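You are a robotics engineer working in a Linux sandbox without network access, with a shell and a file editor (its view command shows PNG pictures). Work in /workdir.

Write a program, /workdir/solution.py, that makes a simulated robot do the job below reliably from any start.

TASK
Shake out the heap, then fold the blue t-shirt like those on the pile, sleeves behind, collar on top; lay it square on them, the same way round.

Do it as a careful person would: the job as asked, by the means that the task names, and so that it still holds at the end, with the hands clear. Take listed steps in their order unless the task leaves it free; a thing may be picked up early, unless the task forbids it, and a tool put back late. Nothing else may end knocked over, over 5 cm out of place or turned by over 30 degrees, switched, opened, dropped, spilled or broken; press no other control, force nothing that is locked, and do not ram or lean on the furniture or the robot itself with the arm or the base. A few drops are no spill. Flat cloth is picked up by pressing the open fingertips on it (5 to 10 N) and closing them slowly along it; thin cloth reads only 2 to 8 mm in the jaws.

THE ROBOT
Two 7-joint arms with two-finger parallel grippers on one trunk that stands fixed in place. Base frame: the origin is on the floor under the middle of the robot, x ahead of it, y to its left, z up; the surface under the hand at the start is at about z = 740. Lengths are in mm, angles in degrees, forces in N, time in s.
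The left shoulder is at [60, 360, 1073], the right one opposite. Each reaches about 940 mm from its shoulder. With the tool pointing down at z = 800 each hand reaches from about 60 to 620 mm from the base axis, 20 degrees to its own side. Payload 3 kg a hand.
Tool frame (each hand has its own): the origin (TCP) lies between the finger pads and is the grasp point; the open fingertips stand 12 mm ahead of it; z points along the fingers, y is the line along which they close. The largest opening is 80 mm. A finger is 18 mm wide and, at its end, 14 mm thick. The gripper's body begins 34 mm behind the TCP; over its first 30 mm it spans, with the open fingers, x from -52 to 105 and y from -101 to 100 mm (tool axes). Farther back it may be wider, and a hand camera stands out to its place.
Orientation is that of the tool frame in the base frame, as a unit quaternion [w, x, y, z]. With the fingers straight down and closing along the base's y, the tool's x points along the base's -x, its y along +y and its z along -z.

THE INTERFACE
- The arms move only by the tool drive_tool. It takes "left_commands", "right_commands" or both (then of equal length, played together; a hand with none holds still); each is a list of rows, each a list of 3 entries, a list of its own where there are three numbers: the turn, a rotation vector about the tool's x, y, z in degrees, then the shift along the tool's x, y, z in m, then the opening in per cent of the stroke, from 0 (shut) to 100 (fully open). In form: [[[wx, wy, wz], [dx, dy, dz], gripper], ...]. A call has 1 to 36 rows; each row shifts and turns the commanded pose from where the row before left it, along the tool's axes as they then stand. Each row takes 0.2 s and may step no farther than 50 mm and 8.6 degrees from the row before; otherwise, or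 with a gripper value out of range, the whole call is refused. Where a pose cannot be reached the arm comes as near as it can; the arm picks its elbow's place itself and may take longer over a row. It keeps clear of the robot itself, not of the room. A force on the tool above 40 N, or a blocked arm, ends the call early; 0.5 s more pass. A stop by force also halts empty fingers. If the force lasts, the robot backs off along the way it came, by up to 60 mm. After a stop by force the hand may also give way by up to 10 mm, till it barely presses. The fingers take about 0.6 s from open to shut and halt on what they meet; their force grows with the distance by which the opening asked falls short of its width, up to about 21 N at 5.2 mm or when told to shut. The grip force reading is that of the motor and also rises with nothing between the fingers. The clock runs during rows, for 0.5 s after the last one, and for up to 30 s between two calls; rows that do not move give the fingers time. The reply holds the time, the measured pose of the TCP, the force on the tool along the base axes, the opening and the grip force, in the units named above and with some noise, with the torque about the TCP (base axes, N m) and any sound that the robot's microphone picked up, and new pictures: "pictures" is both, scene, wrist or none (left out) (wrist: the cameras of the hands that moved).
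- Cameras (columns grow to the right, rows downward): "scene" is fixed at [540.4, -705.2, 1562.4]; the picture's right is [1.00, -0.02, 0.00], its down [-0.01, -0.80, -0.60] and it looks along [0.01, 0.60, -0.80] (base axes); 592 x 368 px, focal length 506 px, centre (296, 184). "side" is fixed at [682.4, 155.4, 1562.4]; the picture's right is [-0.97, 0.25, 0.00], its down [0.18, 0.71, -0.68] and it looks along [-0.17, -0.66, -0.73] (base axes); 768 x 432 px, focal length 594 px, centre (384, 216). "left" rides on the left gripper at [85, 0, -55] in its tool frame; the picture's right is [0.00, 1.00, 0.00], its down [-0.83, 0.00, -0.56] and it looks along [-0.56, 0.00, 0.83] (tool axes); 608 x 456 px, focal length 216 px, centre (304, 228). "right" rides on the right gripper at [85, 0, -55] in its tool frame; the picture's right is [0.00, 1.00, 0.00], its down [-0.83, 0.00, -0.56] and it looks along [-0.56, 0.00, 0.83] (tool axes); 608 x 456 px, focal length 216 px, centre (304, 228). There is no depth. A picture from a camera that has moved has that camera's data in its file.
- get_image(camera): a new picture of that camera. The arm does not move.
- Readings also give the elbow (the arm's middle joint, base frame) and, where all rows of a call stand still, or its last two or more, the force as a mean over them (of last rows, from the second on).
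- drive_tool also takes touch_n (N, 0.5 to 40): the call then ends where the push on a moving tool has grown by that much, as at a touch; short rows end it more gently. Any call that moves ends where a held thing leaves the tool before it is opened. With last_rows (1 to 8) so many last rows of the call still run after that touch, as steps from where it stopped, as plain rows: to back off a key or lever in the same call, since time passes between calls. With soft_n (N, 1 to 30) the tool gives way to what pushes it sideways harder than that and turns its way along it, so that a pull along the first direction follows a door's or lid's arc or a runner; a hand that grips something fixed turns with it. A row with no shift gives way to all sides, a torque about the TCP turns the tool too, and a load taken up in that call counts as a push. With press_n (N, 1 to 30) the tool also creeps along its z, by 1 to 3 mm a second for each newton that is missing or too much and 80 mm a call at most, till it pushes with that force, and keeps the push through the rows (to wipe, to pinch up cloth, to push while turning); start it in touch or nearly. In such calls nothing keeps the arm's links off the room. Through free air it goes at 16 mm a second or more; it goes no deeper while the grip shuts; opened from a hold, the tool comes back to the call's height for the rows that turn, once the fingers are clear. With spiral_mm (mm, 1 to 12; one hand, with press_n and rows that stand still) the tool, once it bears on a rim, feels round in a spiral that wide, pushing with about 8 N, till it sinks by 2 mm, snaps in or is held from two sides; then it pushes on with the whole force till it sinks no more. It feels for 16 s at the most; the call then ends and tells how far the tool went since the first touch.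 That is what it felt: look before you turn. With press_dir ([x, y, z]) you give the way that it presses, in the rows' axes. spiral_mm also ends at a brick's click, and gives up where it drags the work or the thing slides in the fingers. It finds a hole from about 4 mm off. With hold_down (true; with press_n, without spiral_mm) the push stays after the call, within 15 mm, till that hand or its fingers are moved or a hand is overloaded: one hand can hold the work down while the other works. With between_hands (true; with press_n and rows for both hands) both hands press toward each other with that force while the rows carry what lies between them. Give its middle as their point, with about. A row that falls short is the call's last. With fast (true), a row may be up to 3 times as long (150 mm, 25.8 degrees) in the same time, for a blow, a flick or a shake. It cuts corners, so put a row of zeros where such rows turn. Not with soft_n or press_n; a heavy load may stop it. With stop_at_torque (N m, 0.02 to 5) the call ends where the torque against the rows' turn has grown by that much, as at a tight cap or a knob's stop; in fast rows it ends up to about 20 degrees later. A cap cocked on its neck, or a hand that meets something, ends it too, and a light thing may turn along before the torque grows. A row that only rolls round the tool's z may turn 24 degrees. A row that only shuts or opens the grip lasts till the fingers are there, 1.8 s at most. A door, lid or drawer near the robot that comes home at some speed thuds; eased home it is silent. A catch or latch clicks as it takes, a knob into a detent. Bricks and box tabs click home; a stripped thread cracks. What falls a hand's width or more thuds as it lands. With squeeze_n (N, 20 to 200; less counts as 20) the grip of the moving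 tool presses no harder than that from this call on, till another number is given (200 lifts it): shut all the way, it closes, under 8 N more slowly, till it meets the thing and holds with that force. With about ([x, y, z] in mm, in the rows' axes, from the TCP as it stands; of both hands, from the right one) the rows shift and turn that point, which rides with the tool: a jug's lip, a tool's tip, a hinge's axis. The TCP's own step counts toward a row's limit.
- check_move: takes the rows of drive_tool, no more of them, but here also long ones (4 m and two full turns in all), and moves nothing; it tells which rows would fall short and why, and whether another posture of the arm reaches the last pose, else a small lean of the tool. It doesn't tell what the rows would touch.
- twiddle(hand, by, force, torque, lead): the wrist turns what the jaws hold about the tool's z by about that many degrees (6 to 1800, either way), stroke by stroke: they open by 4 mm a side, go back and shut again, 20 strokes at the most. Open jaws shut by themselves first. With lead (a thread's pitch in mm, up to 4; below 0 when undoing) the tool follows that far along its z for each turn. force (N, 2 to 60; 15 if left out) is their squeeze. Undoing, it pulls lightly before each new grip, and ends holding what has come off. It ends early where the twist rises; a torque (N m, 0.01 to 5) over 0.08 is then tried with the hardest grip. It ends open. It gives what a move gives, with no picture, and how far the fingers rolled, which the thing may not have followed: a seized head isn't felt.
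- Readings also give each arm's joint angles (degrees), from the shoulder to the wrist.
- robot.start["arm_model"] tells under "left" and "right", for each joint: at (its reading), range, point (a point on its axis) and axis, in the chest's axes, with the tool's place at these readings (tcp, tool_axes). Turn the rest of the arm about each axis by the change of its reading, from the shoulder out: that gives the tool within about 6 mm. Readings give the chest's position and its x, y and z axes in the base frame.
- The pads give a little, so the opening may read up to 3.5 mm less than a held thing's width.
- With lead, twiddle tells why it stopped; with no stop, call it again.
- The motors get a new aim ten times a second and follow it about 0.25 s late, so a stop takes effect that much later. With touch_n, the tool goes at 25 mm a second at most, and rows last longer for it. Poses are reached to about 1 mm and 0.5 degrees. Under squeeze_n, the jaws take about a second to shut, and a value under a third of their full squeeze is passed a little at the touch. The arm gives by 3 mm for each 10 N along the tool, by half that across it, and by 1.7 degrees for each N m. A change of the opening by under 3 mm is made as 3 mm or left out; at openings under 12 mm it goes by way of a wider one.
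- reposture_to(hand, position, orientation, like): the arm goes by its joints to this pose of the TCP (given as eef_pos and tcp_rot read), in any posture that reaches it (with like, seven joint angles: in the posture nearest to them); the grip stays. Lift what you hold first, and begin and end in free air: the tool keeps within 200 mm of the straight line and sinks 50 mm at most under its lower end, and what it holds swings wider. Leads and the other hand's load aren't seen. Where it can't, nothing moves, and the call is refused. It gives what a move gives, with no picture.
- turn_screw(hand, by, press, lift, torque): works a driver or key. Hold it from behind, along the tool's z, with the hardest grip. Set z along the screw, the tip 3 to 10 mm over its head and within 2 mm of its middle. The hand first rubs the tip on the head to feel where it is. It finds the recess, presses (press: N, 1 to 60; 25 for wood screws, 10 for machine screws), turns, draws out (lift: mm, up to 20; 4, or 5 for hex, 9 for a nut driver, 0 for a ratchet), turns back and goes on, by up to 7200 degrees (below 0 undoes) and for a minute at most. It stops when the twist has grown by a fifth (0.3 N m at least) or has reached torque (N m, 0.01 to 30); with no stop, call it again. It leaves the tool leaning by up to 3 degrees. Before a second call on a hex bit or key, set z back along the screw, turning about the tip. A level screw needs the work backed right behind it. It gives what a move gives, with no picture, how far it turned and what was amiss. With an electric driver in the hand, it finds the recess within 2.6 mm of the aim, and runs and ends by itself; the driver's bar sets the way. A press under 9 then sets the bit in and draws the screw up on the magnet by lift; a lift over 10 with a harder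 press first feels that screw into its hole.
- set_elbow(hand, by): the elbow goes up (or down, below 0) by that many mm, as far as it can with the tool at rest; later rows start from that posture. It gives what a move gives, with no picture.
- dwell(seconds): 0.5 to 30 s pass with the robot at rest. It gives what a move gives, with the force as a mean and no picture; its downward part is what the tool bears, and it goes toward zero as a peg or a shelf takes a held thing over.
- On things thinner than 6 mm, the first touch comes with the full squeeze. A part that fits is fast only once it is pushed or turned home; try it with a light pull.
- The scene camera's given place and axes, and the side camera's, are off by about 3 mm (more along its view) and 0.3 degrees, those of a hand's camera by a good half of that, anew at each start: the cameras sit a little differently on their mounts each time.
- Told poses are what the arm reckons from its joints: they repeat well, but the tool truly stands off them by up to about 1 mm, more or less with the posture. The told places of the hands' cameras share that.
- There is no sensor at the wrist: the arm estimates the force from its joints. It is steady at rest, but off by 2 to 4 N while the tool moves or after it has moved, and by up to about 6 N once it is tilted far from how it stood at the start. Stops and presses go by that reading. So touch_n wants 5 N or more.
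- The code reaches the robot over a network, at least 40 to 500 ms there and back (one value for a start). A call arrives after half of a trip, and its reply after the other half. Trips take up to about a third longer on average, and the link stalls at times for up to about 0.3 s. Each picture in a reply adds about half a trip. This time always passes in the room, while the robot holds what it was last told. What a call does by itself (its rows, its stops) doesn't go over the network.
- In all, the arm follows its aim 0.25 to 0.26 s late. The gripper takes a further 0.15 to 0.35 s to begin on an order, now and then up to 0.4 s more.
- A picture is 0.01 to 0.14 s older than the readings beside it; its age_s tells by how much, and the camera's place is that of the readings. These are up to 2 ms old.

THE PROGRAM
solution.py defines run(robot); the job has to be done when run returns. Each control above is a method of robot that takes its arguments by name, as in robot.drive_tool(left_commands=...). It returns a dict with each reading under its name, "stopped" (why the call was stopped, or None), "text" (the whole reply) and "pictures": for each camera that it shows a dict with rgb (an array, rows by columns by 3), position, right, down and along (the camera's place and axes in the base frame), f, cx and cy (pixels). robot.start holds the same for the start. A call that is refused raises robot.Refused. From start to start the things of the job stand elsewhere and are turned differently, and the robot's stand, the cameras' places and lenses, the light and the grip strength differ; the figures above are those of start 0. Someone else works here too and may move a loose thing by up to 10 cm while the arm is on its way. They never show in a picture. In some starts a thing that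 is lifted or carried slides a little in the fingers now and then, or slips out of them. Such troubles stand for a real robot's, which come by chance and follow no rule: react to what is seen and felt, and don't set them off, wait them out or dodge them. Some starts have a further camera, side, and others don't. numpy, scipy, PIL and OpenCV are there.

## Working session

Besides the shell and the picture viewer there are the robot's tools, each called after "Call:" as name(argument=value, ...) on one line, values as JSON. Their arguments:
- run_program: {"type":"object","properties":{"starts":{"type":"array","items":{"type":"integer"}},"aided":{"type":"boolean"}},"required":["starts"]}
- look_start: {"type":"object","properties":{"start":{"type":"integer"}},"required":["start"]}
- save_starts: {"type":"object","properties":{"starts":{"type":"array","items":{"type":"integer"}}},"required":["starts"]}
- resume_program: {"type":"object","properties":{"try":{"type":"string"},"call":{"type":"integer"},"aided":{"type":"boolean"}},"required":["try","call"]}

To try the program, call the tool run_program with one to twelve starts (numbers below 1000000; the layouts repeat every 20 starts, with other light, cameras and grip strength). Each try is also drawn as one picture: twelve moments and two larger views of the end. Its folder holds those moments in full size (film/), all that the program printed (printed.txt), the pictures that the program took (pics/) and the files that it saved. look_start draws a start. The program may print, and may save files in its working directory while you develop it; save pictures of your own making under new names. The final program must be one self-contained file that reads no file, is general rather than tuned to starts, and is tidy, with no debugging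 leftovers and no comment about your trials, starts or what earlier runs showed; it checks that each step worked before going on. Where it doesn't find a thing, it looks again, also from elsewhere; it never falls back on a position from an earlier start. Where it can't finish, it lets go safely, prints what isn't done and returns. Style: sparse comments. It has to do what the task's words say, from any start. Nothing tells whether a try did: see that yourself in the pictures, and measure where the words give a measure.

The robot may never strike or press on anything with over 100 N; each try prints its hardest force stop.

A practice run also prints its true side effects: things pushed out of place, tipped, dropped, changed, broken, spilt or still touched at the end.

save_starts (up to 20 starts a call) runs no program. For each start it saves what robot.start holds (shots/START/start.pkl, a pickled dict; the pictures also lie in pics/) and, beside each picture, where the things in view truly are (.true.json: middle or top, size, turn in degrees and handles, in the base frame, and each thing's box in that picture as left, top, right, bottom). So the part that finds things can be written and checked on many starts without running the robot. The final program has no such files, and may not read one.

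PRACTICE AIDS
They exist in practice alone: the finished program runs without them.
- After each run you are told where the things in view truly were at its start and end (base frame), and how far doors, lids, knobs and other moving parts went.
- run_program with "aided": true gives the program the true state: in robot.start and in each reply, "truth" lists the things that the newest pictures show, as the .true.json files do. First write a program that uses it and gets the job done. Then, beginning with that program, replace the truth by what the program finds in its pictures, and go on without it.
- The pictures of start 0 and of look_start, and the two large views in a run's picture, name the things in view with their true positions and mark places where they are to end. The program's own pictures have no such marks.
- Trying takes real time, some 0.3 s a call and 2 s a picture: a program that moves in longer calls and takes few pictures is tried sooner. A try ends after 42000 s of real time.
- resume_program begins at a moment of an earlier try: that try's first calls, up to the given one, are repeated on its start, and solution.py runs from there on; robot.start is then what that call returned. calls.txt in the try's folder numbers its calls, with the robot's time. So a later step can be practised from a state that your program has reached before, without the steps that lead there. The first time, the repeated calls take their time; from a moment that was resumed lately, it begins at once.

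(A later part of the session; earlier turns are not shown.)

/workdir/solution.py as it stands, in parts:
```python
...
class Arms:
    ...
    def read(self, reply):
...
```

```bash
cd /workdir && cat dev/job.py
```

```text
# ---------------------------------------------------------------- the job

HOME = {'left': vec(605, 160, 1080, 0, 0, 0), 'right': vec(400, -300, 1180, 0, 0, 0)}
LOOKOUTS = ((400, -300), (540, -300), (400, -560), (420, -60))
LOW = TABLE + TIP + 12      # the TCP's height where a corner is let go
INSET = 14.0
TIME_LIMIT = 2000.0         # no new attempt is begun after this


class Job:
    def __init__(self, robot):
        self.arms = Arms(robot)
        self.cloth = self.pile = self.pictures = self.lane = self.frame = None
        self.tried = []
        self.shaken = self.took_cuff = False
        self.misses = 0

    # ------------------------------------------------------------ looking

    def go_look(self, poses):
        arms = self.arms
        low = [h for h in HANDS if arms.pose[h][2] < TABLE + 120]
        pictures = arms.plan().through(*([arms.above(low, 80)] if low else []), poses).wait(1).play('wrist')['pictures']
        arms.untwist(HANDS)
        return pictures

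    def survey(self, height=4.0):
        self.cloth = None
        for xy in LOOKOUTS:
            pictures = self.go_look({**HOME, 'right': vec(*xy, *HOME['right'][2:])})
            with contextlib.suppress(Mishap):
                self.cloth, self.pictures = Cloth(View(pictures['right'], TABLE + height)), pictures
                if self.cloth.whole:
                    break
        if self.cloth is None:
            raise Mishap('the shirt is not in view')
        return self.cloth

    def measure_pile(self):
        for xy in (HOME['left'][:2], (500, 40), (480, 260)):
            picture = self.go_look({**HOME, 'left': vec(*xy, *HOME['left'][2:])})['left']
            if pile := find_pile(picture):
                break
        else:
            raise Mishap('the pile is not in view')
        self.pile, basket, half = pile, find_basket(picture, pile), pile.size / 2
        self.arms.raised = lambda xy: np.where((xy > basket).all(-1), BASKET_TOP,
                                               np.where((abs(pile.local(xy)) < half + 15).all(-1), PILE_TOP, TABLE))
        self.lane = min(-190.0, basket[1] - 125, *(pile.at(s * half[0], -half[1])[1] - 205 for s in SIDES))
        log('pile', pile.origin, pile.angle, pile.size, 'basket', basket, 'lane', self.lane)  #dev

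    def look_at_pile(self):
        place = np.minimum(self.pile.origin - (20, 0), (HOME['left'][0], 300))
        return View(self.go_look({**HOME, 'left': vec(*place, *HOME['left'][2:])})['left'], PILE_TOP + 10)

    # ------------------------------------------------------------ handling

    def reaches(self, grips):
        return all(self.arms.best_lean(h, xy, LOW - 8, yaw, level=True)[1] == 0 for h, (xy, yaw) in grips.items())

    def press(self, hands):
        """Presses the fingertips on the cloth. Any that end up on the bare table, where they would jam, are lifted clear."""
        arms = self.arms
        for _ in range(4):
            before = dict(arms.pose)
            arms.plan().wait(4, hands).play(mishap=Missed, press_n=8)
            if all(arms.push(h) > 5.5 or before[h][2] - arms.pose[h][2] < 1.5 for h in hands):
                break
        if clear := {h: up(arms.pose[h], 3.5) for h in hands if arms.clearance(h) < .8}:
            arms.plan().through(clear, ease=False).play()
            log('lifted clear')  #dev

    def pinch(self, grips, opening, thickness=0.0, leeway=16.0, tilt=(0, 0), least=1.0):
        """Pinches the cloth at {hand: (place, yaw)}, after a last look that it still lies there."""
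        arms = self.arms
        z = TABLE + TIP + 7 + thickness
        pictures = arms.plan().jaws(grips, opening).through(arms.all_at(grips, z + 95)).play('wrist')['pictures']
        for h, (xy, _) in grips.items():
            if self.cloth.shift(View(pictures[h], TABLE + 4 + thickness), xy) > leeway:
                raise Missed('the shirt has moved')
        arms.untwist(grips)
        arms.plan().through({h: p + (0, 0, 0, 0, *tilt) for h, p in arms.all_at(grips, z, level=True).items()}).play()
        if hands := [h for h in grips if self.cloth.under_a_finger(*grips[h], opening) or arms.feel_down(h)]:
            self.press(hands)
        arms.plan().jaws(grips, 0, rows=4).play(mishap=Missed)
        if any(arms.gap(h) < (1.0 if self.misses else least) for h in grips):
            raise Missed('the jaws caught too little cloth')

    def check_hold(self, hands):
        if any(self.arms.gap(h) < 1.0 for h in hands):
            raise Mishap('the cloth slipped out of the jaws')

    def let_go(self, hands, onward=(0, 0), rise=4.0):
        """Opens the jaws and leaves; going onward first wipes the curl out of the cloth's end."""
        arms, plan = self.arms, self.arms.plan()
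        places = {h: (arms.pose[h][:2] + onward, arms.pose[h][3]) for h in hands}
        z = max(arms.pose[h][2] for h in hands)
        if any(onward):
            plan.jaws(hands, 22, rows=3).through({h: up(arms.pose[h], rise) for h in hands}, ease=False)
            plan.jaws(hands, 50 if rise < 5 else 38).through(arms.all_at(places, z + rise), step=25)
        else:
            plan.jaws(hands, 50, rows=4)
        plan.through(arms.all_at(places, z + 110)).play()

    def put_down(self):
        """Lays whatever is still held on the free part of the table."""
        arms = self.arms
        shut = [h for h in HANDS if arms.grip[h] == 0]
        lifted = [h for h in shut if arms.gap(h) >= 1.0 and arms.pose[h][2] > PILE_TOP + 60]
        if lifted:
            hand = lifted[-1]
            other = HANDS[hand == 'left']
            arms.plan().jaws([other], 50, rows=4).through(arms.above(HANDS, 30), {other: HOME[other]}).play()
            yaw, y = (-90, self.lane + 20) if hand == 'left' else (90, self.lane - 100)
            arms.plan().through({other: HOME[other] + (0, -200 * (hand == 'left'), 0, 0, 0, 0)},
                                *({hand: arms.at(hand, vec(x, y), z, yaw)} for x, z in ((380, 1230), (440, 1000), (600, LOW + 30)))).play()
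            shut = [hand]
        if shut:
            self.tried = [arms.pose[h][:2] for h in shut]
            self.let_go(shut)

    def shake(self, hands):
        rest = {h: self.arms.pose[h] for h in hands}
        plan = self.arms.plan()
        for poses in ({h: up(p, 70) for h, p in rest.items()}, rest) * 2:
            plan.through(poses, step=140, ease=False).wait(1)
        plan.play(fast=True)
        self.check_hold(hands)

    def line(self):
        """The middle between the hands, their distance, and the direction from the right to the left one."""
        left, right = (self.arms.pose[h][:2] for h in HANDS)
        return (left + right) / 2, norm(left - right), 90 + wrap(bearing(left - right) - 90)

    def pair(self, centre, z, span, azimuth=90.0):
        """Poses of both hands, turned along with the line between them."""
        turn = azimuth - self.line()[2]
        return self.arms.all_at({h: (centre + s * span / 2 * heading(azimuth), self.arms.pose[h][3] + turn)
                                 for h, s in zip(HANDS, (1, -1))}, z)

    def hoist(self, centre, z, span, azimuth=90.0):
        """The way up from where the hands are, turning as they rise."""
        start, gap, angle = self.line()
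        z0 = self.arms.pose['right'][2]
        return [self.pair(start + (centre - start) * k ** 2, z0 + (z - z0) * k, gap + (span - gap) * k,
                          angle + (azimuth - angle) * k) for k in (.25, .5, .75, 1)]

    @staticmethod
    def two_grips(left, right):
        azimuth = 90 + wrap(bearing(left - right) - 90)
        return {'left': (left, azimuth - 180), 'right': (right, azimuth)}

    def corner_grips(self, corners, inset):
        left, right = sorted(corners, key=lambda p: -p[1])
        return self.two_grips(*(p - inset * self.cloth.corner(p)[1] for p in (left, right)))

    # ------------------------------------------------------------ shaking out

    def open_heap(self, cuffs):
        """Shakes the shirt out by a corner, drags it out long and takes its far end with the other hand."""
        arms = self.arms
        self.cloth = cloth = Cloth(*self.cloth.views, View(self.pictures['left']))

        def grip(p):
            out = cloth.corner(p)[1]
            return p - 18 * out, wrap(bearing(out), 90)

        cuffs = [] if self.took_cuff else cuffs     # the same grip again would give the same shape again
        self.took_cuff = bool(cuffs)
        tips = cuffs + sorted(cloth.edge[::3], key=lambda p: cloth.corner(p)[0] - norm(p - cloth.centre) / 1000
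                              + (p[0] > 700) + .3 * any(norm(p - q) < 60 for q in self.tried))
        tip = next((p for p in tips if self.reaches({'right': grip(p)})), None)
        if tip is None:
            raise Mishap('the shirt is out of reach')
        snap('heap', cloth, dots=[tip])  #dev
        place, yaw = grip(tip)
        self.tried = [tip]
        self.pinch({'right': (place, yaw)}, 36, leeway=25)
        yaw = -90 if heading(yaw) @ (tip - place) > 0 else 90
        arms.plan().through(arms.above(['right'], 120), {'right': vec(410, -70, 1270, yaw, 0, 0)}).play()
        self.shake(['right'])
        self.shaken = True
        arms.plan().wait(2).through({'right': vec(450, -690, LOW + 10, yaw, 0, 0)}).play()
        self.check_hold(['right'])

        picture = arms.plan().through({'left': vec(420, -150, 1020, -70, 0, 0)}).wait(1).play('wrist')['pictures']['left']
        self.cloth = cloth = Cloth(View(picture, TABLE + 8))
        tip = cloth.edge[np.argmax(norm(cloth.edge - arms.pose['right'][:2]))]
        snap('dragged', cloth, dots=[tip])  #dev
        out = cloth.corner(tip, 50)[1]
        grips = {'left': (tip - 14 * out, np.clip(bearing(out), 45, 135) - 180)}
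        if not self.reaches(grips):
            raise Mishap('the shirt did not fall open')
        self.pinch(grips, 35, leeway=25)
        self.lay_wide(self.line()[1] + 10)

    def lay_wide(self, span):
        """Shakes what both hands hold by its far ends and lays it down, away from the robot."""
        y = self.lane + 140 - span / 2
        self.arms.plan().through(*self.hoist(vec(300, y), 1130, span)).play()
        self.shake(HANDS)
        self.arms.plan().wait(2).through(*(self.pair(vec(x, y), z, span)
                                           for x, z in ((330, 1060), (600, 795), (650, LOW)))).play()
        self.tried = [self.arms.pose[h][:2] for h in HANDS]
        self.let_go(HANDS)

    def lay_by_hem(self, grips, inset):
        """Lays the shirt on its front, the collar toward the robot."""
        arms, span = self.arms, 2 * (HALF[0, 0] - inset)
        self.pinch(grips, 34)
        for _ in range(2):
            arms.plan().through(*self.hoist(vec(235, self.lane), 1210, span)).play()
            self.shake(HANDS)
            pictures = arms.plan().wait(3).through(self.pair(vec(540, self.lane), 890, span)).play('wrist')['pictures']
            if not any(View(pictures[h]).shows_print(vec(420, self.lane)) for h in HANDS):
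                break
            self.change_hands(span, inset)
        else:
            raise Mishap('the shirt would not turn over')
        arms.plan().through(*(self.pair(vec(x, self.lane), z, span) for x, z in ((635, 790), (665, LOW)))).play()
        self.let_go(HANDS, (32, 0))

    def change_hands(self, span, inset):
        """Puts the hem down crosswise and takes each corner with the other hand."""
        arms, azimuth = self.arms, -10.0
        end = vec(450, self.lane + 120)
        start = end - 130 * heading(azimuth + 90)
        arms.plan().through(*self.hoist(start, 1180, span, azimuth)).play()
        arms.plan().through(self.pair(start, 880, span, azimuth), self.pair(end, LOW, span, azimuth)).play()
        places = [arms.pose[h][:2] for h in HANDS]
        self.let_go(HANDS)
        cloth = self.survey()
        frame = Frame(end, azimuth)
        far, near = (cloth.extreme(p, unit(vec(s, 1) @ frame.axes), 60) for p, s in zip(places, (1, -1)))
        snap('crosswise', cloth, dots=[far, near])  #dev
        if far is None or near is None:
            raise Mishap('the hem is not where it was laid')
        self.pinch(self.two_grips(*(p - inset * vec(s, 1) @ frame.axes for p, s in ((near, -1), (far, 1)))), 34)

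    def clear_pile(self):
        """Takes the shirt off the pile, if it lies there."""
        arms, view = self.arms, self.look_at_pile()
        places = GRID[(cv2.erode(view.blue.astype('u1'), disc(8)) > 0) & (abs(self.pile.local(GRID)) < self.pile.size / 2).all(-1)]
        if len(places):
            self.cloth = Cloth(view)
            place = places[np.argmin(norm(places - self.pile.at(85 - 30 * self.misses, 0)))]
            self.pinch({'left': (place, -90)}, 30, thickness=PILE_TOP + 8 - TABLE, leeway=math.inf)
            arms.plan().through(arms.above(['left'], 200), {'left': vec(450, 0, 1230, -90, 0, 0)}).play()
            self.shake(['left'])
            self.put_down()

    def spread(self):
        """Works on the shirt till it lies flat on its front, and sets its frame, with the axis toward the hem."""
        if self.pile:
            self.clear_pile()
        self.measure_pile()
        while self.arms.reply['time'] < TIME_LIMIT:
            cloth = self.survey()
            seen = find_pile(self.pictures['left'], self.pile)
            if seen and norm(seen.origin - self.pile.origin) > 25:
                self.measure_pile()
            self.frame = frame = flat_frame(cloth) if self.shaken else None
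            if frame and abs(frame.angle) < 15 and norm(frame.origin - (490, self.lane)) < 70 \
                    and not cloth.views[0].shows_print(frame.at(-75, 0)):
                snap('flat', cloth, [[frame.at(-v, u) for u, v in SHAPE]])  #dev
                return
            layout = Layout(cloth)
            hem, cuffs = (layout.hem(), layout.cuffs()) if self.shaken and layout.error < 18 else (None, [])
            log('layout', layout.error, hem is not None, len(cuffs))  #dev
            snap('layout', cloth, [layout.place(SHAPE_EDGE)], hem or cuffs)  #dev
            inset = INSET + 4 * self.misses
            if hem and layout.error < 15 and self.reaches(grips := self.corner_grips(hem, inset * 1.4)):
                self.lay_by_hem(grips, inset)
            elif len(cuffs) == 2 and norm(cuffs[0] - cuffs[1]) > 220 and self.reaches(grips := self.corner_grips(cuffs, inset + 4)):
                self.pinch(grips, 36)
                self.lay_wide(430)
            else:
                self.open_heap(cuffs)
        raise Mishap('the shirt would not lie flat')

    # ------------------------------------------------------------ folding

    def find_tip(self, near, out, radius):
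        cloth = self.survey()
        frame = self.frame = cloth.by_neck(self.frame, self.frame.at(210, 0))
        snap('side', cloth, [[frame.at(a * 210, b * 89) for a, b in ((1, 1), (1, -1), (-1, -1), (-1, 1))]])  #dev
        tip = cloth.extreme(frame.at(*near), unit(out @ frame.axes), radius)
        if tip is None:
            raise Mishap('the shirt no longer lies as it was spread')
        return tip, frame

    def turn_over(self, place, to, wipe, rise):
        arms, yaw = self.arms, self.frame.angle
        self.pinch({'right': (place, yaw)}, 28)
        height = .4 * norm(to - place)
        way = [arms.at('right', place + (to - place) * (1 - math.cos(a)) / 2, LOW + 3 + height * math.sin(a), yaw)
               for a in np.linspace(0, math.pi, 9)[1:]]
        if wipe in (40, 25) or VAR >= 6:  #dev
            k, peak = (.35, .22) if VAR // 2 % 2 and wipe in (40, 25) else (.5, .36)  #dev
            way = [arms.at('right', place + k * (to - place), LOW + 3 + peak * norm(to - place), yaw), arms.at('right', to, LOW + 3, yaw)]  #dev
        arms.plan().through(*({'right': p} for p in way), step=32).play()
        self.check_hold(['right'])
        self.let_go(['right'], wipe * unit(to - place), rise)

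    def fold_hem(self, side):
        """Turns a hem corner onto the middle of the back; the second one is let go above the first."""
        corner, frame = self.find_tip((215, side * 160), vec(1, side), 65)
        inset = INSET + 4 * self.misses
        u, v = frame.local(corner) - (inset + 2, side * inset)
        travel, wipe, rise = (126, 40, 4) if side > 0 else (132, 25, 14)
        travel = 130 + 12 * (VAR % 2)  #dev
        self.turn_over(frame.at(u, v), frame.at(u - 4, v - side * (travel - 8 * self.misses)), wipe, rise)

    def fold_sleeve(self, side):
        """Turns a sleeve across the back, so far that the shirt gets the pile's width."""
        cuff, frame = self.find_tip((-90, side * 230), vec(0, side), 80)
        fill, out = self.cloth.corner(cuff)
        u, v = frame.local(cuff - (17 + 4 * self.misses) * out)
        slack = max(0, (222 if fill < .33 else 200) - side * v) / 2     # cloth that a pleat gives up when pulled
        width = self.pile.size[1] - 8
        half, wipe, rise = width / 2 - 1, 50, 4
        if side < 0:
            p = frame.local(self.cloth.edge)
            half, wipe, rise = np.clip(width - p[abs(p[:, 0] + 40) < 60, 1].max(), half - 6, half + 6), 35, 16
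        log('sleeve', side, u, v, slack, half)  #dev
        self.turn_over(frame.at(u, v), frame.at(u - 12, side * (2 * half - slack) - v), wipe, rise)

    def measure_folded(self, length, height):
        """The box round the folded shirt, and the frame at its far end."""
        box = Box(self.survey(height).edge, self.frame.angle)
        snap('strip' if length > 300 else 'half', self.cloth)  #dev
        log('box', box.origin, box.angle, box.size, box.bulge)  #dev
        if (abs(box.size - (length, self.pile.size[1] - 12)) > (35, 26)).any() or box.bulge > 22:
            raise Mishap('the folds are not neat')
        p = box.local(self.cloth.edge)
        u = np.median(p[(p[:, 0] > 0) & (abs(p[:, 1]) < 55), 0])
        return box, Frame(box.at(u, middle(p, u - 28)), box.angle)

    def end_grips(self, frame, along, span):
        return self.two_grips(frame.at(along, span / 2), frame.at(along, -span / 2))

    def carry(self, frame, span, way, pictures='none', step=32):
        """Moves the pair of hands through (along, height of the TCP) in the frame."""
        poses = (self.arms.all_at(self.end_grips(frame, u, span), z) for u, z in way)
        reply = self.arms.plan().through(*poses, step=step).play(pictures)
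        self.check_hold(HANDS)
        return reply

    def fold_half(self):
        """Lays the hem on the shoulders."""
        strip, hem = self.measure_folded(435, 8)
        inset, span, start = 18 + 6 * self.misses, 114, -strip.size[0] / 2
        self.pinch(self.end_grips(hem, -inset, span), 40, thickness=4, leeway=25, least=2.0)
        way = [(-inset - back, LOW + z) for back, z in ((10, 70), (25, 140), (50, 200))]
        pictures = self.carry(hem, span, way, 'wrist')['pictures']
        shoulders = (abs(strip.local(GRID) - (start + 90, 0)) < (110, 130)).all(-1)
        p = strip.local(Cloth(*(View(pictures[h]).within(shoulders) for h in HANDS)).edge)
        neck = min(p[:, 0].min(), start + 100)      # lifting the hem draws the shoulders along
        log('neck', neck, middle(p, neck + 60), start)  #dev
        goal = Frame(strip.at(neck + 44 + inset, np.clip(middle(p, neck + 60), -15, 15)), strip.angle)
        self.carry(goal, span, [(u, LOW + z) for u, z in ((178, 184), (102, 136), (38, 72), (0, 12))])
        self.let_go(HANDS, -35 * strip.axes[0])

    def stack(self):
        """Takes the folded shirt by its fold and lays it on the pile, its underside up."""
        pack, fold = self.measure_folded(228, 14)
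        pile = self.pile = find_pile(self.pictures['left']) or self.pile
        inset, span = 14 + 5 * self.misses, 128
        hang, top, goal = pack.size[0] - inset, PILE_TOP + TIP, inset + 12 - pack.size[0] / 2
        self.pinch(self.end_grips(fold, -inset, span), 42, thickness=8, leeway=25, tilt=-7 * pack.axes[0], least=4.0)
        self.carry(fold, span, [(-inset - back, LOW + z) for back, z in ((10, 70), (45, 160), (70, hang + 80))])
        seen = find_pile(self.carry(pile, span, [(0, top + hang + 45)], 'wrist')['pictures']['left'], pile)
        log('pile again', seen and pile.local(seen.origin), seen and seen.angle - pile.angle, seen and seen.size)  #dev
        if seen and (norm(seen.origin - pile.origin) > 12 or abs(seen.angle - pile.angle) > 6):
            pile = self.pile = seen
        self.carry(pile, span, [(goal + hang + 20, top + hang + 25)])
        way = ((hang + 10, hang - 5), (hang - 38, hang - 35), (90, 100), (30, 42), (0, 18))
        self.carry(pile, span, [(goal + u, top + z) for u, z in way], step=25)
        self.let_go(HANDS, -24 * pile.axes[0], 10)

    def inspect(self):
        """Checks the shirt on the pile, with a margin while there is ample time to fold it again."""
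        view, pile = self.look_at_pile(), self.pile
        cloth = Cloth(view)
        box, p = Box(cloth.edge, pile.angle), pile.local(cloth.edge)
        beyond = np.array([p.max(0), -p.min(0)]) - pile.size / 2
        neck, neck_width = neckline(box.local(cloth.edge))
        motif = pile.local(GRID[view.yellow & (cv2.erode(cloth.mask, disc(4)) > 0)])
        pile_moved = (view.red & (cloth.distance < 30) & (abs(pile.local(GRID)) > pile.size / 2 + 12).any(-1)).sum() > 150
        faults = (beyond.max() / 18, -beyond.min() / 25, abs(box.size - pile.size).max() / 25, box.bulge / 15,
                  abs(box.angle - pile.angle) / 9, abs(neck[1]) / 24)
        snap('end', cloth, [[pile.at(*(pile.size / 2 * c)) for c in ((1, 1), (1, -1), (-1, -1), (-1, 1))]])  #dev
        log('end', beyond, 'box', box.angle - pile.angle, box.size, box.bulge, 'neck', neck, neck_width, len(motif), motif.mean(0), pile_moved, 100 * np.array(faults))  #dev
        if P.get('once'): return  #dev
        if len(motif) < 100 or motif[:, 0].mean() > 0 or not 80 < neck_width < 130:
            raise Mishap('the collar is not on top')
        if pile_moved or max(faults) > (.85 if self.arms.reply['time'] < TIME_LIMIT / 2 else 1):
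            raise Mishap('the shirt does not lie square on the pile')


def run(robot):
    job = Job(robot)
    steps = [job.spread, *(partial(fold, side) for side in (1, -1) for fold in (job.fold_hem, job.fold_sleeve)),
             job.fold_half, job.stack, job.inspect]
    done, trouble = 0, None
    done = P.get('first', lambda job: 0)(job)  #dev
    for _ in range(80):
        try:
            job.put_down()
            if done == len(steps):
                return
            if done == 0 and job.arms.reply['time'] > TIME_LIMIT:
                break
            steps[done]()
            done, job.misses = done + 1, 0
        except (Mishap, robot.Refused, ValueError) as mishap:
            log('MISHAP', type(mishap).__name__, mishap)  #dev
            if isinstance(mishap, ValueError): log(traceback.format_exc())  #dev
            if done and not isinstance(mishap, Missed) and P.get('once'): return  #dev
            trouble = mishap
            done, job.misses = (done, job.misses + 1) if isinstance(mishap, Missed) and job.misses < 2 else (0, 0)
    with contextlib.suppress(Mishap, robot.Refused):
        job.arms.plan().jaws(HANDS, 50, rows=4).play()
        job.go_look(HOME)
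    print(f'Not done: the shirt is not folded neatly on the pile ({trouble}).')
```

```bash
cd /workdir && cat dev/core.py dev/devlib.py dev/build.py
```

```text
import contextlib
import math
from functools import partial

import cv2
import numpy as np
from scipy.spatial.transform import Rotation as Rot

HANDS = ('left', 'right')
TABLE = 740.0
TIP = 12.0                  # fingertips ahead of the TCP
SHELF = (690.0, 1320.0)     # x and z of the wall shelf's lower front edge


def vec(*a):
    return np.array(a, float)


def norm(v):
    return np.linalg.norm(v, axis=-1)


def unit(v):
    return np.asarray(v, float) / (norm(v) + 1e-9)


def heading(deg):
    return vec(math.cos(math.radians(deg)), math.sin(math.radians(deg)))


def bearing(v):
    return math.degrees(math.atan2(v[1], v[0]))


def across(v):
    return vec(-v[1], v[0])


def wrap(deg, half=180.0):
    return (deg + half) % (2 * half) - half


class Mishap(Exception):
    """A step did not work out; the shirt has to be spread again."""


class Missed(Mishap):
    """The shirt was not taken; the same step can be tried again."""


# ---------------------------------------------------------------- arms
# A pose is [x, y, z, yaw, lean of the fingers toward +x, lean toward +y].

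DOWN = Rot.from_euler('y', 180, degrees=True)
LEANS = np.array([(a, b) for a in range(-30, 31, 3) for b in range(-30, 31, 3) if a * a + b * b <= 32 ** 2], float)
HAND_CORNERS = np.array([(105, 20, -34), (105, -20, -34), (-52, 20, -34), (-52, -20, -34),
                         *((x, y, -34) for x in (-28, 28) for y in (-100, -60, 60, 100))], float)


def up(pose, height):
    return pose + vec(0, 0, height, 0, 0, 0)


def attitude(yaw, lean):
    lean = np.asarray(lean, float)
    tilt = np.stack([lean[..., 1], -lean[..., 0], 0 * lean[..., 0]], -1)
    return Rot.from_rotvec(tilt, degrees=True) * Rot.from_euler('z', yaw, degrees=True) * DOWN


class Arms:
    def __init__(self, robot):
        self.robot = robot
        self.reply = robot.start
        chest = np.array(robot.start['chest position'], float)
        self.model = robot.start['arm_model']
        self.shoulder = {h: chest + self.model[h]['point'][1] for h in HANDS}
        self.pose = {h: np.zeros(6) for h in HANDS}
        self.grip = {h: 0.0 if self.gap(h) < 12 else min(100.0, self.gap(h) / .8) for h in HANDS}
        self.raised = lambda xy: np.full(xy.shape[:-1], TABLE)
        self.read(robot.start)

    def gap(self, hand):
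        return self.reply[hand + '_finger_gap']

    def push(self, hand):
        return self.reply.get(hand + '_mean force', self.reply[hand + '_ft_force'])[2]

    def clearance(self, hand):
        """The height of the fingertips over the table."""
        lean = math.radians(norm(self.pose[hand][4:]))
        return self.pose[hand][2] - TABLE - TIP * math.cos(lean) - 9 * math.sin(lean)

    def feel_down(self, hand):
        """Lowers the fingertips to just over the table; tells whether they met something on the way."""
        plan = self.plan().through({hand: up(self.pose[hand], 1.5 - self.clearance(hand))}, step=1.2, ease=False)
        return bool(plan.play(touch_n=5)['stopped'])

    def read(self, reply):
        self.reply = reply
        for h in HANDS:
            w, x, y, z = reply[h + '_tcp_rot']
            r = Rot.from_quat([x, y, z, w])
            axis = r.apply([0, 0, 1])
            lean = unit(axis[:2]) * math.degrees(math.acos(min(1.0, -axis[2])))
            yaw = bearing((r * DOWN.inv()).apply([1, 0, 0]) if norm(lean) < .01 else
                          (attitude(0, lean) * DOWN.inv()).inv().apply((r * DOWN.inv()).apply([1, 0, 0])))
            last = self.pose[h][3]
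            self.pose[h] = vec(*reply[h + '_eef_pos'], last + wrap(yaw - last), *lean)

    def best_lean(self, hand, xy, z, yaw, level=False, other=None):
        """The least lean that brings the place into reach, and by how much it still falls short.
        With level, both fingertips stay at one height; other is the place of the other hand."""
        leans = np.outer(np.arange(-30, 31, 2), heading(yaw)) if level else LEANS
        r = attitude(yaw, leans).as_matrix()
        p, axis = vec(*xy, z), r[:, :, 2]
        wrist = p - 207 * axis
        arm = wrist - self.shoulder[hand]
        along = (arm * axis).sum(1)
        span = np.hypot(along, norm(arm - along[:, None] * axis) - 88)
        corners = p + np.einsum('nij,kj->nki', r, HAND_CORNERS)
        top = p - 300 * axis
        short = np.maximum.reduce([span - 700, 228 - span, (self.raised(corners[..., :2]) + 4 - corners[..., 2]).max(1),
                                   np.minimum(top[:, 0] + 75 - SHELF[0], top[:, 2] + 30 - SHELF[1]), 0 * span])
        if other is not None:
            short = np.maximum(short, 108 - ((other + xy) / 2 - wrist[:, :2]) @ unit(other - xy))
        k = np.argmin(10 * short + norm(leans))
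        return leans[k], short[k]

    def at(self, hand, xy, z, yaw, **kw):
        z = max(z, self.raised(xy) + TIP)
        return vec(*xy, z, yaw, *self.best_lean(hand, xy, z, yaw, **kw)[0])

    def all_at(self, places, z, **kw):
        """Poses for {hand: (place, yaw)} that keep the wrists apart."""
        return {h: self.at(h, xy, z, yaw, other=next((p[0] for k, p in places.items() if k != h), None), **kw)
                for h, (xy, yaw) in places.items()}

    def above(self, hands, height):
        z = max(self.pose[h][2] for h in hands) + height
        return self.all_at({h: (self.pose[h][:2], self.pose[h][3]) for h in hands}, z)

    def untwist(self, hands):
        """Brings an elbow that has swung far round back over the line from the shoulder to the hand."""
        for h in hands:
            if abs(self.reply[h + '_joint angles'][2]) > 55:
                sign, azimuth = self.model[h]['axis'][0][2], bearing(self.pose[h][:3] - self.shoulder[h])
                like = [sign * azimuth, 20, 0, 120, 0, 40, sign * (azimuth - self.pose[h][3])]
                log('  #reposture', h, self.reply[h + '_joint angles'], np.array(like))  #dev
                with contextlib.suppress(self.robot.Refused):
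                    self.read(self.robot.reposture_to(hand=h, position=self.reply[h + '_eef_pos'],
                                                      orientation=self.reply[h + '_tcp_rot'], like=like))
                    log('  #reposture', h, self.reply[h + '_joint angles'], self.reply['time'])  #dev
                    self.calls += 1  #dev

    def plan(self):
        return Plan(self)


class Plan:
    """Collects rows for both hands and plays them."""

    def __init__(self, arms):
        self.arms = arms
        self.track = [(dict(arms.pose), dict(arms.grip))]
        self.hands = set()

    def through(self, *points, step=46.0, ease=True):
        way, cost = [self.track[-1][0]], [0.0]
        for point in points:
            self.hands |= set(point)
            moves = [point[h] - way[-1][h] for h in point]
            cost.append(cost[-1] + max(max(norm(d[:3]) / step, norm(d[3:]) / 8.0, 1e-3) for d in moves))
            way.append({**way[-1], **point})
        n = math.ceil(cost[-1] + 2 * ease)
        speed = np.minimum(np.minimum(np.arange(1, n + 1), np.arange(n, 0, -1)) / (3.0 if ease else 1.0), 1.0)
        for c in np.cumsum(speed) / speed.sum() * cost[-1]:
            self.track.append(({h: vec(*(np.interp(c, cost, [w[h][k] for w in way]) for k in range(6))) for h in HANDS},
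                               self.track[-1][1]))
        return self

    def wait(self, rows, hands=()):
        self.hands |= set(hands)
        self.track += [self.track[-1]] * rows
        return self

    def jaws(self, hands, gap, rows=0):
        """Sets the opening (mm) from the next row on."""
        self.hands |= set(hands)
        poses, grips = self.track[-1]
        nudged = {h: p + vec(0, 0, -.15 * (h in hands), 0, 0, 0) for h, p in poses.items()}
        self.track.append((nudged, {**grips, **{h: gap / .8 for h in hands}}))
        return self.wait(rows)

    def play(self, pictures='none', again=True, mishap=Mishap, **options):
        arms, rows = self.arms, {}
        for h in self.hands:
            poses = np.array([t[0][h] for t in self.track])
            rots = [attitude(p[3], p[4:]) for p in poses]
            rows[h + '_commands'] = [[(rots[i].inv() * rots[i + 1]).as_rotvec(degrees=True).tolist(),
                                      (rots[i].inv().apply(poses[i + 1, :3] - poses[i, :3]) / 1000).tolist(),
                                      self.track[i + 1][1][h]] for i in range(len(poses) - 1)]
        count = len(self.track) - 1
        for i in range(0, count, 36):
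            end = min(i + 36, count)
            reply = arms.robot.drive_tool(pictures=pictures if end == count else 'none',
                                          **{k: r[i:end] for k, r in rows.items()}, **options)
            poses, arms.grip = self.track[end][0], dict(self.track[end][1])
            arms.pose = dict(poses)
            arms.read(reply)
            log_move(arms, self.hands, poses, end - i, options)  #dev
            if reply['stopped'] and 'touch_n' not in options:
                raise mishap('the move was stopped: ' + str(reply['stopped']))
        if not options and any(norm(arms.pose[h][:3] - poses[h][:3]) > 25 for h in self.hands):
            if again:
                return arms.plan().through({h: poses[h] for h in self.hands}).play(pictures, False)
            raise Mishap('a hand fell short of its aim')
        return reply


import os, time, json, traceback
T0 = time.time()
NO = int(os.getcwd().split('start')[-1].split('_')[0]) if 'start' in os.getcwd() else int(os.environ.get('NO', 0))
SNAPS = [0]
VAR = NO // 20 % 12
LIMIT = 480
P = {'once': True}


class TimeUp(Exception): pass


def log(*a):
    with open('log.txt', 'a') as f:
        print(*[np.round(np.float64(x), 1).tolist() if isinstance(x, (np.ndarray, float, np.floating)) else x for x in a], file=f)


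def log_move(arms, hands, poses, n, options):
    r = arms.reply
    arms.calls = getattr(arms, 'calls', 0) + 1
    s = ' | '.join(f"{h[0]} {arms.pose[h].round().astype(int).tolist()} err {(arms.pose[h] - poses[h])[:3].round().astype(int).tolist()} gap {arms.gap(h)} j3 {r[h + '_joint angles'][2]:.0f} F {np.round(r[h + '_ft_force']).astype(int).tolist()}" for h in sorted(hands))
    log(f"  #{arms.calls} [{r['time']:.1f} real {time.time() - T0:.0f}] n={n} {s} {options or ''} {r['stopped'] or ''}")
    if r['time'] > LIMIT: raise TimeUp
    extra = [l for l in r['text'].split('\n') if not l.startswith(('left_', 'right_', 'chest', 'time', 'stops so far')) and 'joints allow' not in l]
    if max(norm((arms.pose[h] - poses[h])[:3]) for h in hands) > 12: extra.append([r[h + '_joint angles'] for h in HANDS])
    if extra: log('     TEXT', extra)
    for t in r.get('truth') or []:
        if t['name'].startswith('blue'):
            u = str([np.round(t[k]).astype(int).tolist() for k in ('own_corners', 'neck', 'size', 'top_z') if k in t])
            if u != getattr(arms, 'told', ''): log('  #   truth', u)
            arms.told = u


def snap(name, cloth, lines=(), dots=()):
    im = cloth.views[0].rgb.copy()
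    im = np.clip(im * (200 / np.percentile(im[cloth.views[0].seen], 80)), 0, 255).astype('u1')
    cv2.drawContours(im, cv2.findContours(cloth.mask, 0, 1)[0], -1, (255, 0, 0), 1)
    for l in lines:
        cv2.polylines(im, [to_px(np.asarray(l)).round().astype('i4')], True, (0, 255, 0), 1)
    for p in dots:
        if p is not None: cv2.circle(im, tuple(to_px(p).round().astype(int).tolist()), 4, (255, 0, 255), 1)
    SNAPS[0] += 1
    cv2.imwrite(f'm{SNAPS[0]:02d}_{name}.png', im[..., ::-1])


def load_pic(path):
    p = {k: np.array(v) if isinstance(v, list) else v for k, v in json.load(open(path[:-4] + '.json')).items()}
    p['rgb'] = cv2.imread(path)[..., ::-1].copy()
    return p
import sys,re
final='--final' in sys.argv
rd=lambda n:open(f'/workdir/dev/{n}.py').read()
s=rd('core')+rd('see')+('' if final else rd('devlib'))+rd('job')
if final: s=''.join(l for l in s.splitlines(True) if not l.rstrip().endswith('#dev'))
else:
    extra=[a for a in sys.argv[1:] if not a.startswith('-')]
    for e in extra: s+='\n\n'+rd(e)
    s+='''

_run = run


def run(robot):
    try:
        _run(robot)
    except TimeUp:
        log('TIME UP')
    except Exception:
        log(traceback.format_exc()); print(traceback.format_exc()[-300:])
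'''
open('/workdir/solution.py','w').write(s)
```

```bash
cd /workdir && cat dev/see.py
```

```text
# ---------------------------------------------------------------- pictures
# Pictures are laid onto a map of the table: rows run toward -x, columns toward -y.

RES = 2.0
CORNER = vec(1000, 420)
MAP_SIZE = (400, 620)
NEAR_EDGE = 222


def to_px(p):
    return ((CORNER - p) / RES)[..., ::-1]


def to_mm(q):
    return CORNER - RES * np.asarray(q, float)[..., ::-1]


GRID = to_mm(np.dstack(np.meshgrid(np.arange(MAP_SIZE[1]), np.arange(MAP_SIZE[0]))))


def sample(image, px):
    px = np.asarray(px, 'f4')
    flat = px.reshape(-1, px.shape[-2], 2) if px.ndim > 1 else px.reshape(1, 1, 2)
    out = cv2.remap(image, flat, None, cv2.INTER_LINEAR, borderMode=cv2.BORDER_REPLICATE)
    return out.reshape(px.shape[:-1] + image.shape[2:])


def disc(radius):
    return cv2.getStructuringElement(cv2.MORPH_ELLIPSE, (2 * radius + 1,) * 2)


def largest(mask):
    out = np.zeros(mask.shape, 'u1')
    contours = cv2.findContours(mask.astype('u1'), cv2.RETR_EXTERNAL, cv2.CHAIN_APPROX_NONE)[0]
    if contours:
        cv2.drawContours(out, [max(contours, key=cv2.contourArea)], -1, 1, -1)
    return out


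def outline(mask):
    return to_mm(max(cv2.findContours(mask, cv2.RETR_EXTERNAL, cv2.CHAIN_APPROX_NONE)[0], key=len)[:, 0])


def middle(edge, along):
    """Halfway between the two sides of an outline at that place along it."""
    sides = edge[abs(edge[:, 0] - along) < 8, 1]
    return (sides.min() + sides.max()) / 2


def neckline(edge):
    """The middle and the width of the gap between the two peaks that an outline has at its far end."""
    hull = cv2.convexHull(edge.astype('f4'))[:, 0]
    middles, widths = (hull + np.roll(hull, 1, 0)) / 2, norm(hull - np.roll(hull, 1, 0))
    k = np.argmax(middles[:, 0] + np.minimum(widths, 100) / 2)
    return middles[k], widths[k]


def signed_distance(mask):
    inside, outside = (cv2.distanceTransform(m, cv2.DIST_L2, 5) for m in (mask, 1 - mask))
    return RES * (outside - inside + mask - .5).astype('f4')


class View:
    """A hand camera's picture, laid onto the level z and balanced on the table's colour."""

    def __init__(self, picture, z=TABLE + 4):
        d = np.dstack([GRID, np.full(MAP_SIZE, z)]) - picture['position']
        depth = np.maximum(d @ picture['along'], 1e-3)
        u, v = (np.clip(d @ picture[k] / depth * picture['f'] + picture[c] - .5, -9, 9e3)
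                for k, c in (('right', 'cx'), ('down', 'cy')))
        self.rgb = sample(picture['rgb'], np.dstack([u, v]))
        rows, columns = picture['rgb'].shape[:2]
        framed = (u >= 1) & (u < columns - 2) & (v >= 1) & (v < rows - 2) & (GRID[..., 0] > NEAR_EDGE) & (GRID[..., 1] < 400)
        self.seen = framed & (v < picture['cy'] + 50)    # the fingers show lower down
        tone = np.log(cv2.GaussianBlur(self.rgb.astype('f4'), (0, 0), .6) + 4)
        pool = tone[self.seen & (GRID[..., 1] < 280)][::7]
        pool = pool[pool[:, 1] >= max(np.percentile(pool[:, 1], (75, 97)) - (0, .25))] if len(pool) else np.ones((1, 3))
        r, g, b = np.moveaxis(tone - np.median(pool, 0), -1, 0)
        self.light = (r + g + b) / 3
        self.blue = self.seen & (b - r > .32)
        self.yellow = framed & (r - b > .55) & (g - b > .4) & (r > -.75)
        self.red = self.seen & (r - g > .25) & (g - b < .25) & (self.light > -1)

    def within(self, region):
        self.seen, self.blue = self.seen & region, self.blue & region
        return self

    def shows_print(self, p):
        """Whether the yellow print of the shirt's front shows near p."""
        log('print', self.yellow[norm(GRID - p) < 110].sum() * RES ** 2)  #dev
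        return self.yellow[norm(GRID - p) < 110].sum() * RES ** 2 > 400


class Cloth:
    """The blue shirt's outline on the table, as far as all views agree on it."""

    def __init__(self, *views):
        self.views = views
        self.seen = np.any([v.seen for v in views], 0)
        self.mask = self.seen.astype('u1')
        for v in views:
            blue = largest(cv2.morphologyEx(v.blue.astype('u1'), cv2.MORPH_OPEN, disc(1)))
            motif = cv2.dilate(v.yellow.astype('u1'), disc(4)) & cv2.morphologyEx(blue, cv2.MORPH_CLOSE, disc(25))
            self.mask &= largest(cv2.morphologyEx(blue | motif, cv2.MORPH_CLOSE, disc(1))) | ~v.seen
        self.mask = largest(self.mask)
        self.area = self.mask.sum() * RES ** 2
        if self.area < 1500:
            raise Mishap('the shirt is not in view')
        self.edge = outline(self.mask)
        self.points = GRID[self.mask > 0]
        self.centre = self.points.mean(0)
        self.distance = signed_distance(self.mask)
        self.whole = not (cv2.dilate(self.mask, disc(2)) & ~self.seen & (GRID[..., 0] > NEAR_EDGE)).any()

    def outside(self, p):
        return sample(self.distance, to_px(p))

    def under_a_finger(self, place, yaw, opening):
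        return self.outside(place + np.outer(SIDES, (opening / 2 + 7) * heading(yaw + 90))).min() < -3

    def shift(self, view, p):
        """How far the outline near p lies from this one in a newer view."""
        if not view.blue.any():
            return math.inf
        edge = outline(largest(view.blue | view.yellow & (self.mask > 0)))
        edge = edge[(norm(edge - p) < 60) & (sample(cv2.erode(view.seen.astype('u1'), disc(2)), to_px(edge)) > 0)]
        shift = np.percentile(abs(self.outside(edge)), 70) if len(edge) else math.inf
        log('shift', shift)  #dev
        return shift

    def corner(self, p, radius=40.0):
        """How much of a disc round p is cloth, and the way out of the cloth."""
        near = self.points[norm(self.points - p) < radius]
        return len(near) * RES ** 2 / (math.pi * radius ** 2), unit(p - near.mean(0))

    def extreme(self, p, out, radius=45.0):
        near = self.edge[norm(self.edge - p) < radius]
        if not len(near):
            return None
        reach = near @ out
        return near[reach > reach.max() - 2].mean(0)

    def by_neck(self, frame, hem):
        """The frame from the middle of the neck toward hem, for a shirt that lies roughly in the given one."""
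        points = [self.extreme(frame.at(-210, s * 54), unit(vec(-1, s * .1) @ frame.axes), 38) for s in SIDES]
        if any(p is None for p in points):
            raise Mishap('the collar is not where it should be')
        neck = np.mean(points, 0)
        return Frame(neck + 210 * unit(hem - neck), bearing(hem - neck))


# The shirt laid flat: across its width and up from the hem, about its middle.
HALF = vec((160, 0), (160, 246), (197, 226), (243, 312), (138, 383), (54, 420)) - (0, 210)
SHAPE = np.vstack([HALF, [(0, 198)], HALF[::-1] * (-1, 1)])
SHAPE_AT = vec(600, -200)
SHAPE_MASK = cv2.fillPoly(np.zeros(MAP_SIZE, 'u1'), [to_px(SHAPE + SHAPE_AT).round().astype('i4')], 1)
SHAPE_DISTANCE = signed_distance(SHAPE_MASK)
SHAPE_EDGE = (outline(SHAPE_MASK) - SHAPE_AT)[::8]
SIDES = (-1, 1)


def turned(p, angle):
    c, s = np.cos(angle), np.sin(angle)
    return np.stack([c * p[..., 0] - s * p[..., 1], s * p[..., 0] + c * p[..., 1]], -1)


def off_shape(p):
    return sample(SHAPE_DISTANCE, to_px(p + SHAPE_AT))


class Layout:
    """The shirt's shape with one straight fold at the most, fitted to an outline.
    Parameters: x, y, turn, the direction across the fold, the fold's distance from the middle."""

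    def __init__(self, cloth, flat=False):
        self.cloth = cloth
        self.edge = cloth.edge[np.linspace(0, len(cloth.edge) - 1, 110).astype(int)]
        rng = np.random.default_rng(0)
        q = rng.uniform(0, (0, 0, 2 * math.pi, 2 * math.pi, 260), (200 if flat else 9000, 5))
        q[:, 4] += 2000 * flat
        self.settle(q)
        for count, rounds, spread in ((240, 14, 1.0), (40, 40, .5), (6, 60, .2))[flat:]:
            q = q[np.argsort(self.misfit(q))[:count]]
            cost = self.misfit(q)
            for _ in range(rounds):
                trial = q + spread * rng.normal(size=(6,) + q.shape) * (12, 12, .08, .1, 14) * rng.random((6, count, 1))
                costs = self.misfit(trial.reshape(-1, 5)).reshape(6, count)
                better = costs.min(0) < cost
                q[better] = trial[costs.argmin(0), np.arange(count)][better]
                cost = np.minimum(cost, costs.min(0))
        self.q, self.error = q[np.argmin(cost)], cost.min()

    @staticmethod
    def beyond(p, q):
        n = np.stack([np.cos(q[..., 3:4]), np.sin(q[..., 3:4])], -1)
        return ((p * n).sum(-1) - q[..., 4:5])[..., None], n

    def place(self, p, q=None):
        q = self.q if q is None else q
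        s, n = self.beyond(p, q)
        return turned(p - 2 * np.maximum(s, 0) * n, q[..., 2:3]) + q[..., None, :2]

    def settle(self, q):
        p = self.place(SHAPE_EDGE[::2], q)
        q[:, :2] += (self.edge.max(0) + self.edge.min(0) - p.max(1) - p.min(1)) / 2

    def misfit(self, q):
        p = turned(self.edge - q[:, None, :2], -q[:, 2:3])
        s, n = self.beyond(p, q)
        off = np.maximum(s[..., 0], np.minimum(off_shape(p), off_shape(p - 2 * s * n)))
        spill = np.maximum(self.cloth.outside(self.place(SHAPE_EDGE, q)), 0)
        return np.sqrt((off ** 2).mean(1) + (spill ** 2).mean(1))

    def lies_alone(self, p):
        """Whether no distant part of the shirt lies on or under its point p."""
        s, n = self.beyond(p[None], self.q)
        return abs(s[0, 0]) < 60 or off_shape(p - 2 * s * n)[0] > 15

    def find(self, p, out):
        """Where the outline has the shirt's corner p, which points along out; None if it is covered."""
        guess, inner = self.place(np.stack([p, p - 70 * unit(out)]))
        return self.cloth.extreme(guess, unit(guess - inner), 45) if self.lies_alone(p) else None

    def hem(self):
        found = [self.find(HALF[0] * (s, 1), vec(s, -1)) for s in SIDES]
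        return found if all(p is not None for p in found) and 260 < norm(found[0] - found[1]) < 350 else None

    def cuffs(self):
        found = (self.find(HALF[3] * (s, 1), vec(s, -.1)) for s in SIDES)
        return [p for p in found if p is not None and self.cloth.corner(p)[0] < .36]


class Frame:
    """Coordinates along an axis on the table and to its left."""

    def __init__(self, origin, angle):
        self.origin, self.angle = origin, angle
        self.axes = np.stack([heading(angle), heading(angle + 90)])

    def local(self, p):
        return (p - self.origin) @ self.axes.T

    def at(self, along, left):
        return self.origin + vec(along, left) @ self.axes


class Box(Frame):
    """The rectangle round an outline, about its middle, with its axis within 45 degrees of like."""

    def __init__(self, edge, like):
        angle = min(like + np.arange(-45, 45), key=lambda a: np.ptp(Frame(edge[0], a).local(edge), axis=0).prod())
        u, sides = self.sides(Frame(edge[0], angle).local(edge))
        super().__init__(edge[0], angle + math.degrees(np.polyfit(u, sides.mean(1), 1)[0]))
        p = self.local(edge)
        right, left = np.median(self.sides(p)[1], axis=0)
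        self.origin = self.at((p[:, 0].min() + p[:, 0].max()) / 2, (left + right) / 2)
        self.size = vec(np.ptp(p[:, 0]), left - right)
        self.bulge = max(p[:, 1].max() - left, right - p[:, 1].min())

    @staticmethod
    def sides(p):
        u = p[:, 0].min() + np.ptp(p[:, 0]) * np.linspace(.15, .8, 14)
        slices = [p[abs(p[:, 0] - x) < 4, 1] for x in u]
        return u, np.array([(s.min(), s.max()) for s in slices])


def flat_frame(cloth):
    """The frame of a shirt that lies flat, about its middle and with the axis toward the hem; else None."""
    fit = Layout(cloth, flat=True)
    marks = fit.place(np.vstack([vec((160, 0), (160, 220), (175, 290), (125, 375), (54, 420)) * (s, 1) for s in SIDES]) - (0, 210))
    log('flat', fit.error, cloth.outside(marks), off_shape(turned(cloth.edge - fit.q[:2], -fit.q[2])).max())  #dev
    if fit.error > 20 or cloth.outside(marks).max() > 20 or off_shape(turned(cloth.edge - fit.q[:2], -fit.q[2])).max() > 30:
        return None
    rough = Frame(fit.q[:2], math.degrees(fit.q[2]) - 90)
    p = rough.local(cloth.edge)
    return cloth.by_neck(rough, rough.at(110, middle(p, 110)))


PILE_TOP = TABLE + 42
BASKET_TOP = TABLE + 62


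def find_pile(picture, like=None):
    """The top shirt of the pile, with the axis toward its collar or near like; None unless all its corners show."""
    view = View(picture, PILE_TOP - 4)
    red = cv2.morphologyEx(view.red.astype('u1'), cv2.MORPH_OPEN, disc(3))
    if like is None:
        mask = largest(red)
    else:
        mask = red & (norm(GRID - like.origin) < 260)
        if mask.any():
            cv2.fillConvexPoly(mask, cv2.convexHull(cv2.findNonZero(mask)), 1)
    if not 30e3 < mask.sum() * RES ** 2 < 48e3 or (cv2.dilate(mask, disc(2)) & ~view.seen).any():
        return None
    inner = cv2.erode(mask, disc(5)) > 0
    seams = cv2.morphologyEx(cv2.GaussianBlur(view.light, (0, 0), 1.2), cv2.MORPH_BLACKHAT, disc(9))[inner]
    collar = GRID[inner][seams > np.percentile(seams, 92)].mean(0)
    pile = Box(outline(mask), like.angle if like else bearing(collar - GRID[inner].mean(0)))
    pile.origin += (3, 0)
    pile.size += 14     # the rounded edges lie in shade
    return None if like and abs(pile.size - like.size).max() > 6 else pile


def find_basket(picture, pile):
    """The near right corner of what stands behind the pile."""
    view = View(picture, TABLE + 30)
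    edges = np.hypot(*np.gradient(cv2.GaussianBlur(view.light, (0, 0), 1.2))) > .018
    edges &= cv2.dilate((view.blue | largest(view.red)).astype('u1'), disc(14)) == 0
    edges &= (cv2.erode(view.seen.astype('u1'), disc(3)) > 0) & (GRID[..., 0] > pile.origin[0] + 100)
    wall = GRID[largest(edges & (GRID[..., 1] < pile.origin[1] + 100)) > 0]
    if len(wall) < 500:
        return pile.origin + (140, -220)
    return wall.min(0) + (28, -5)
```

```bash
cd /workdir && python3 dev/build.py && python3 -c "import ast;ast.parse(open('solution.py').read())" && python3 -c "
for n in [2404, 2426, 2443, 2468, 2482, 2514, 2527, 2552, 2576, 2598, 2613, 2630]: print(n, n%20, n//20%12)"
```

```text
2404 4 0
2426 6 1
2443 3 2
2468 8 3
2482 2 4
2514 14 5
2527 7 6
2552 12 7
2576 16 8
2598 18 9
2613 13 10
2630 10 11
```

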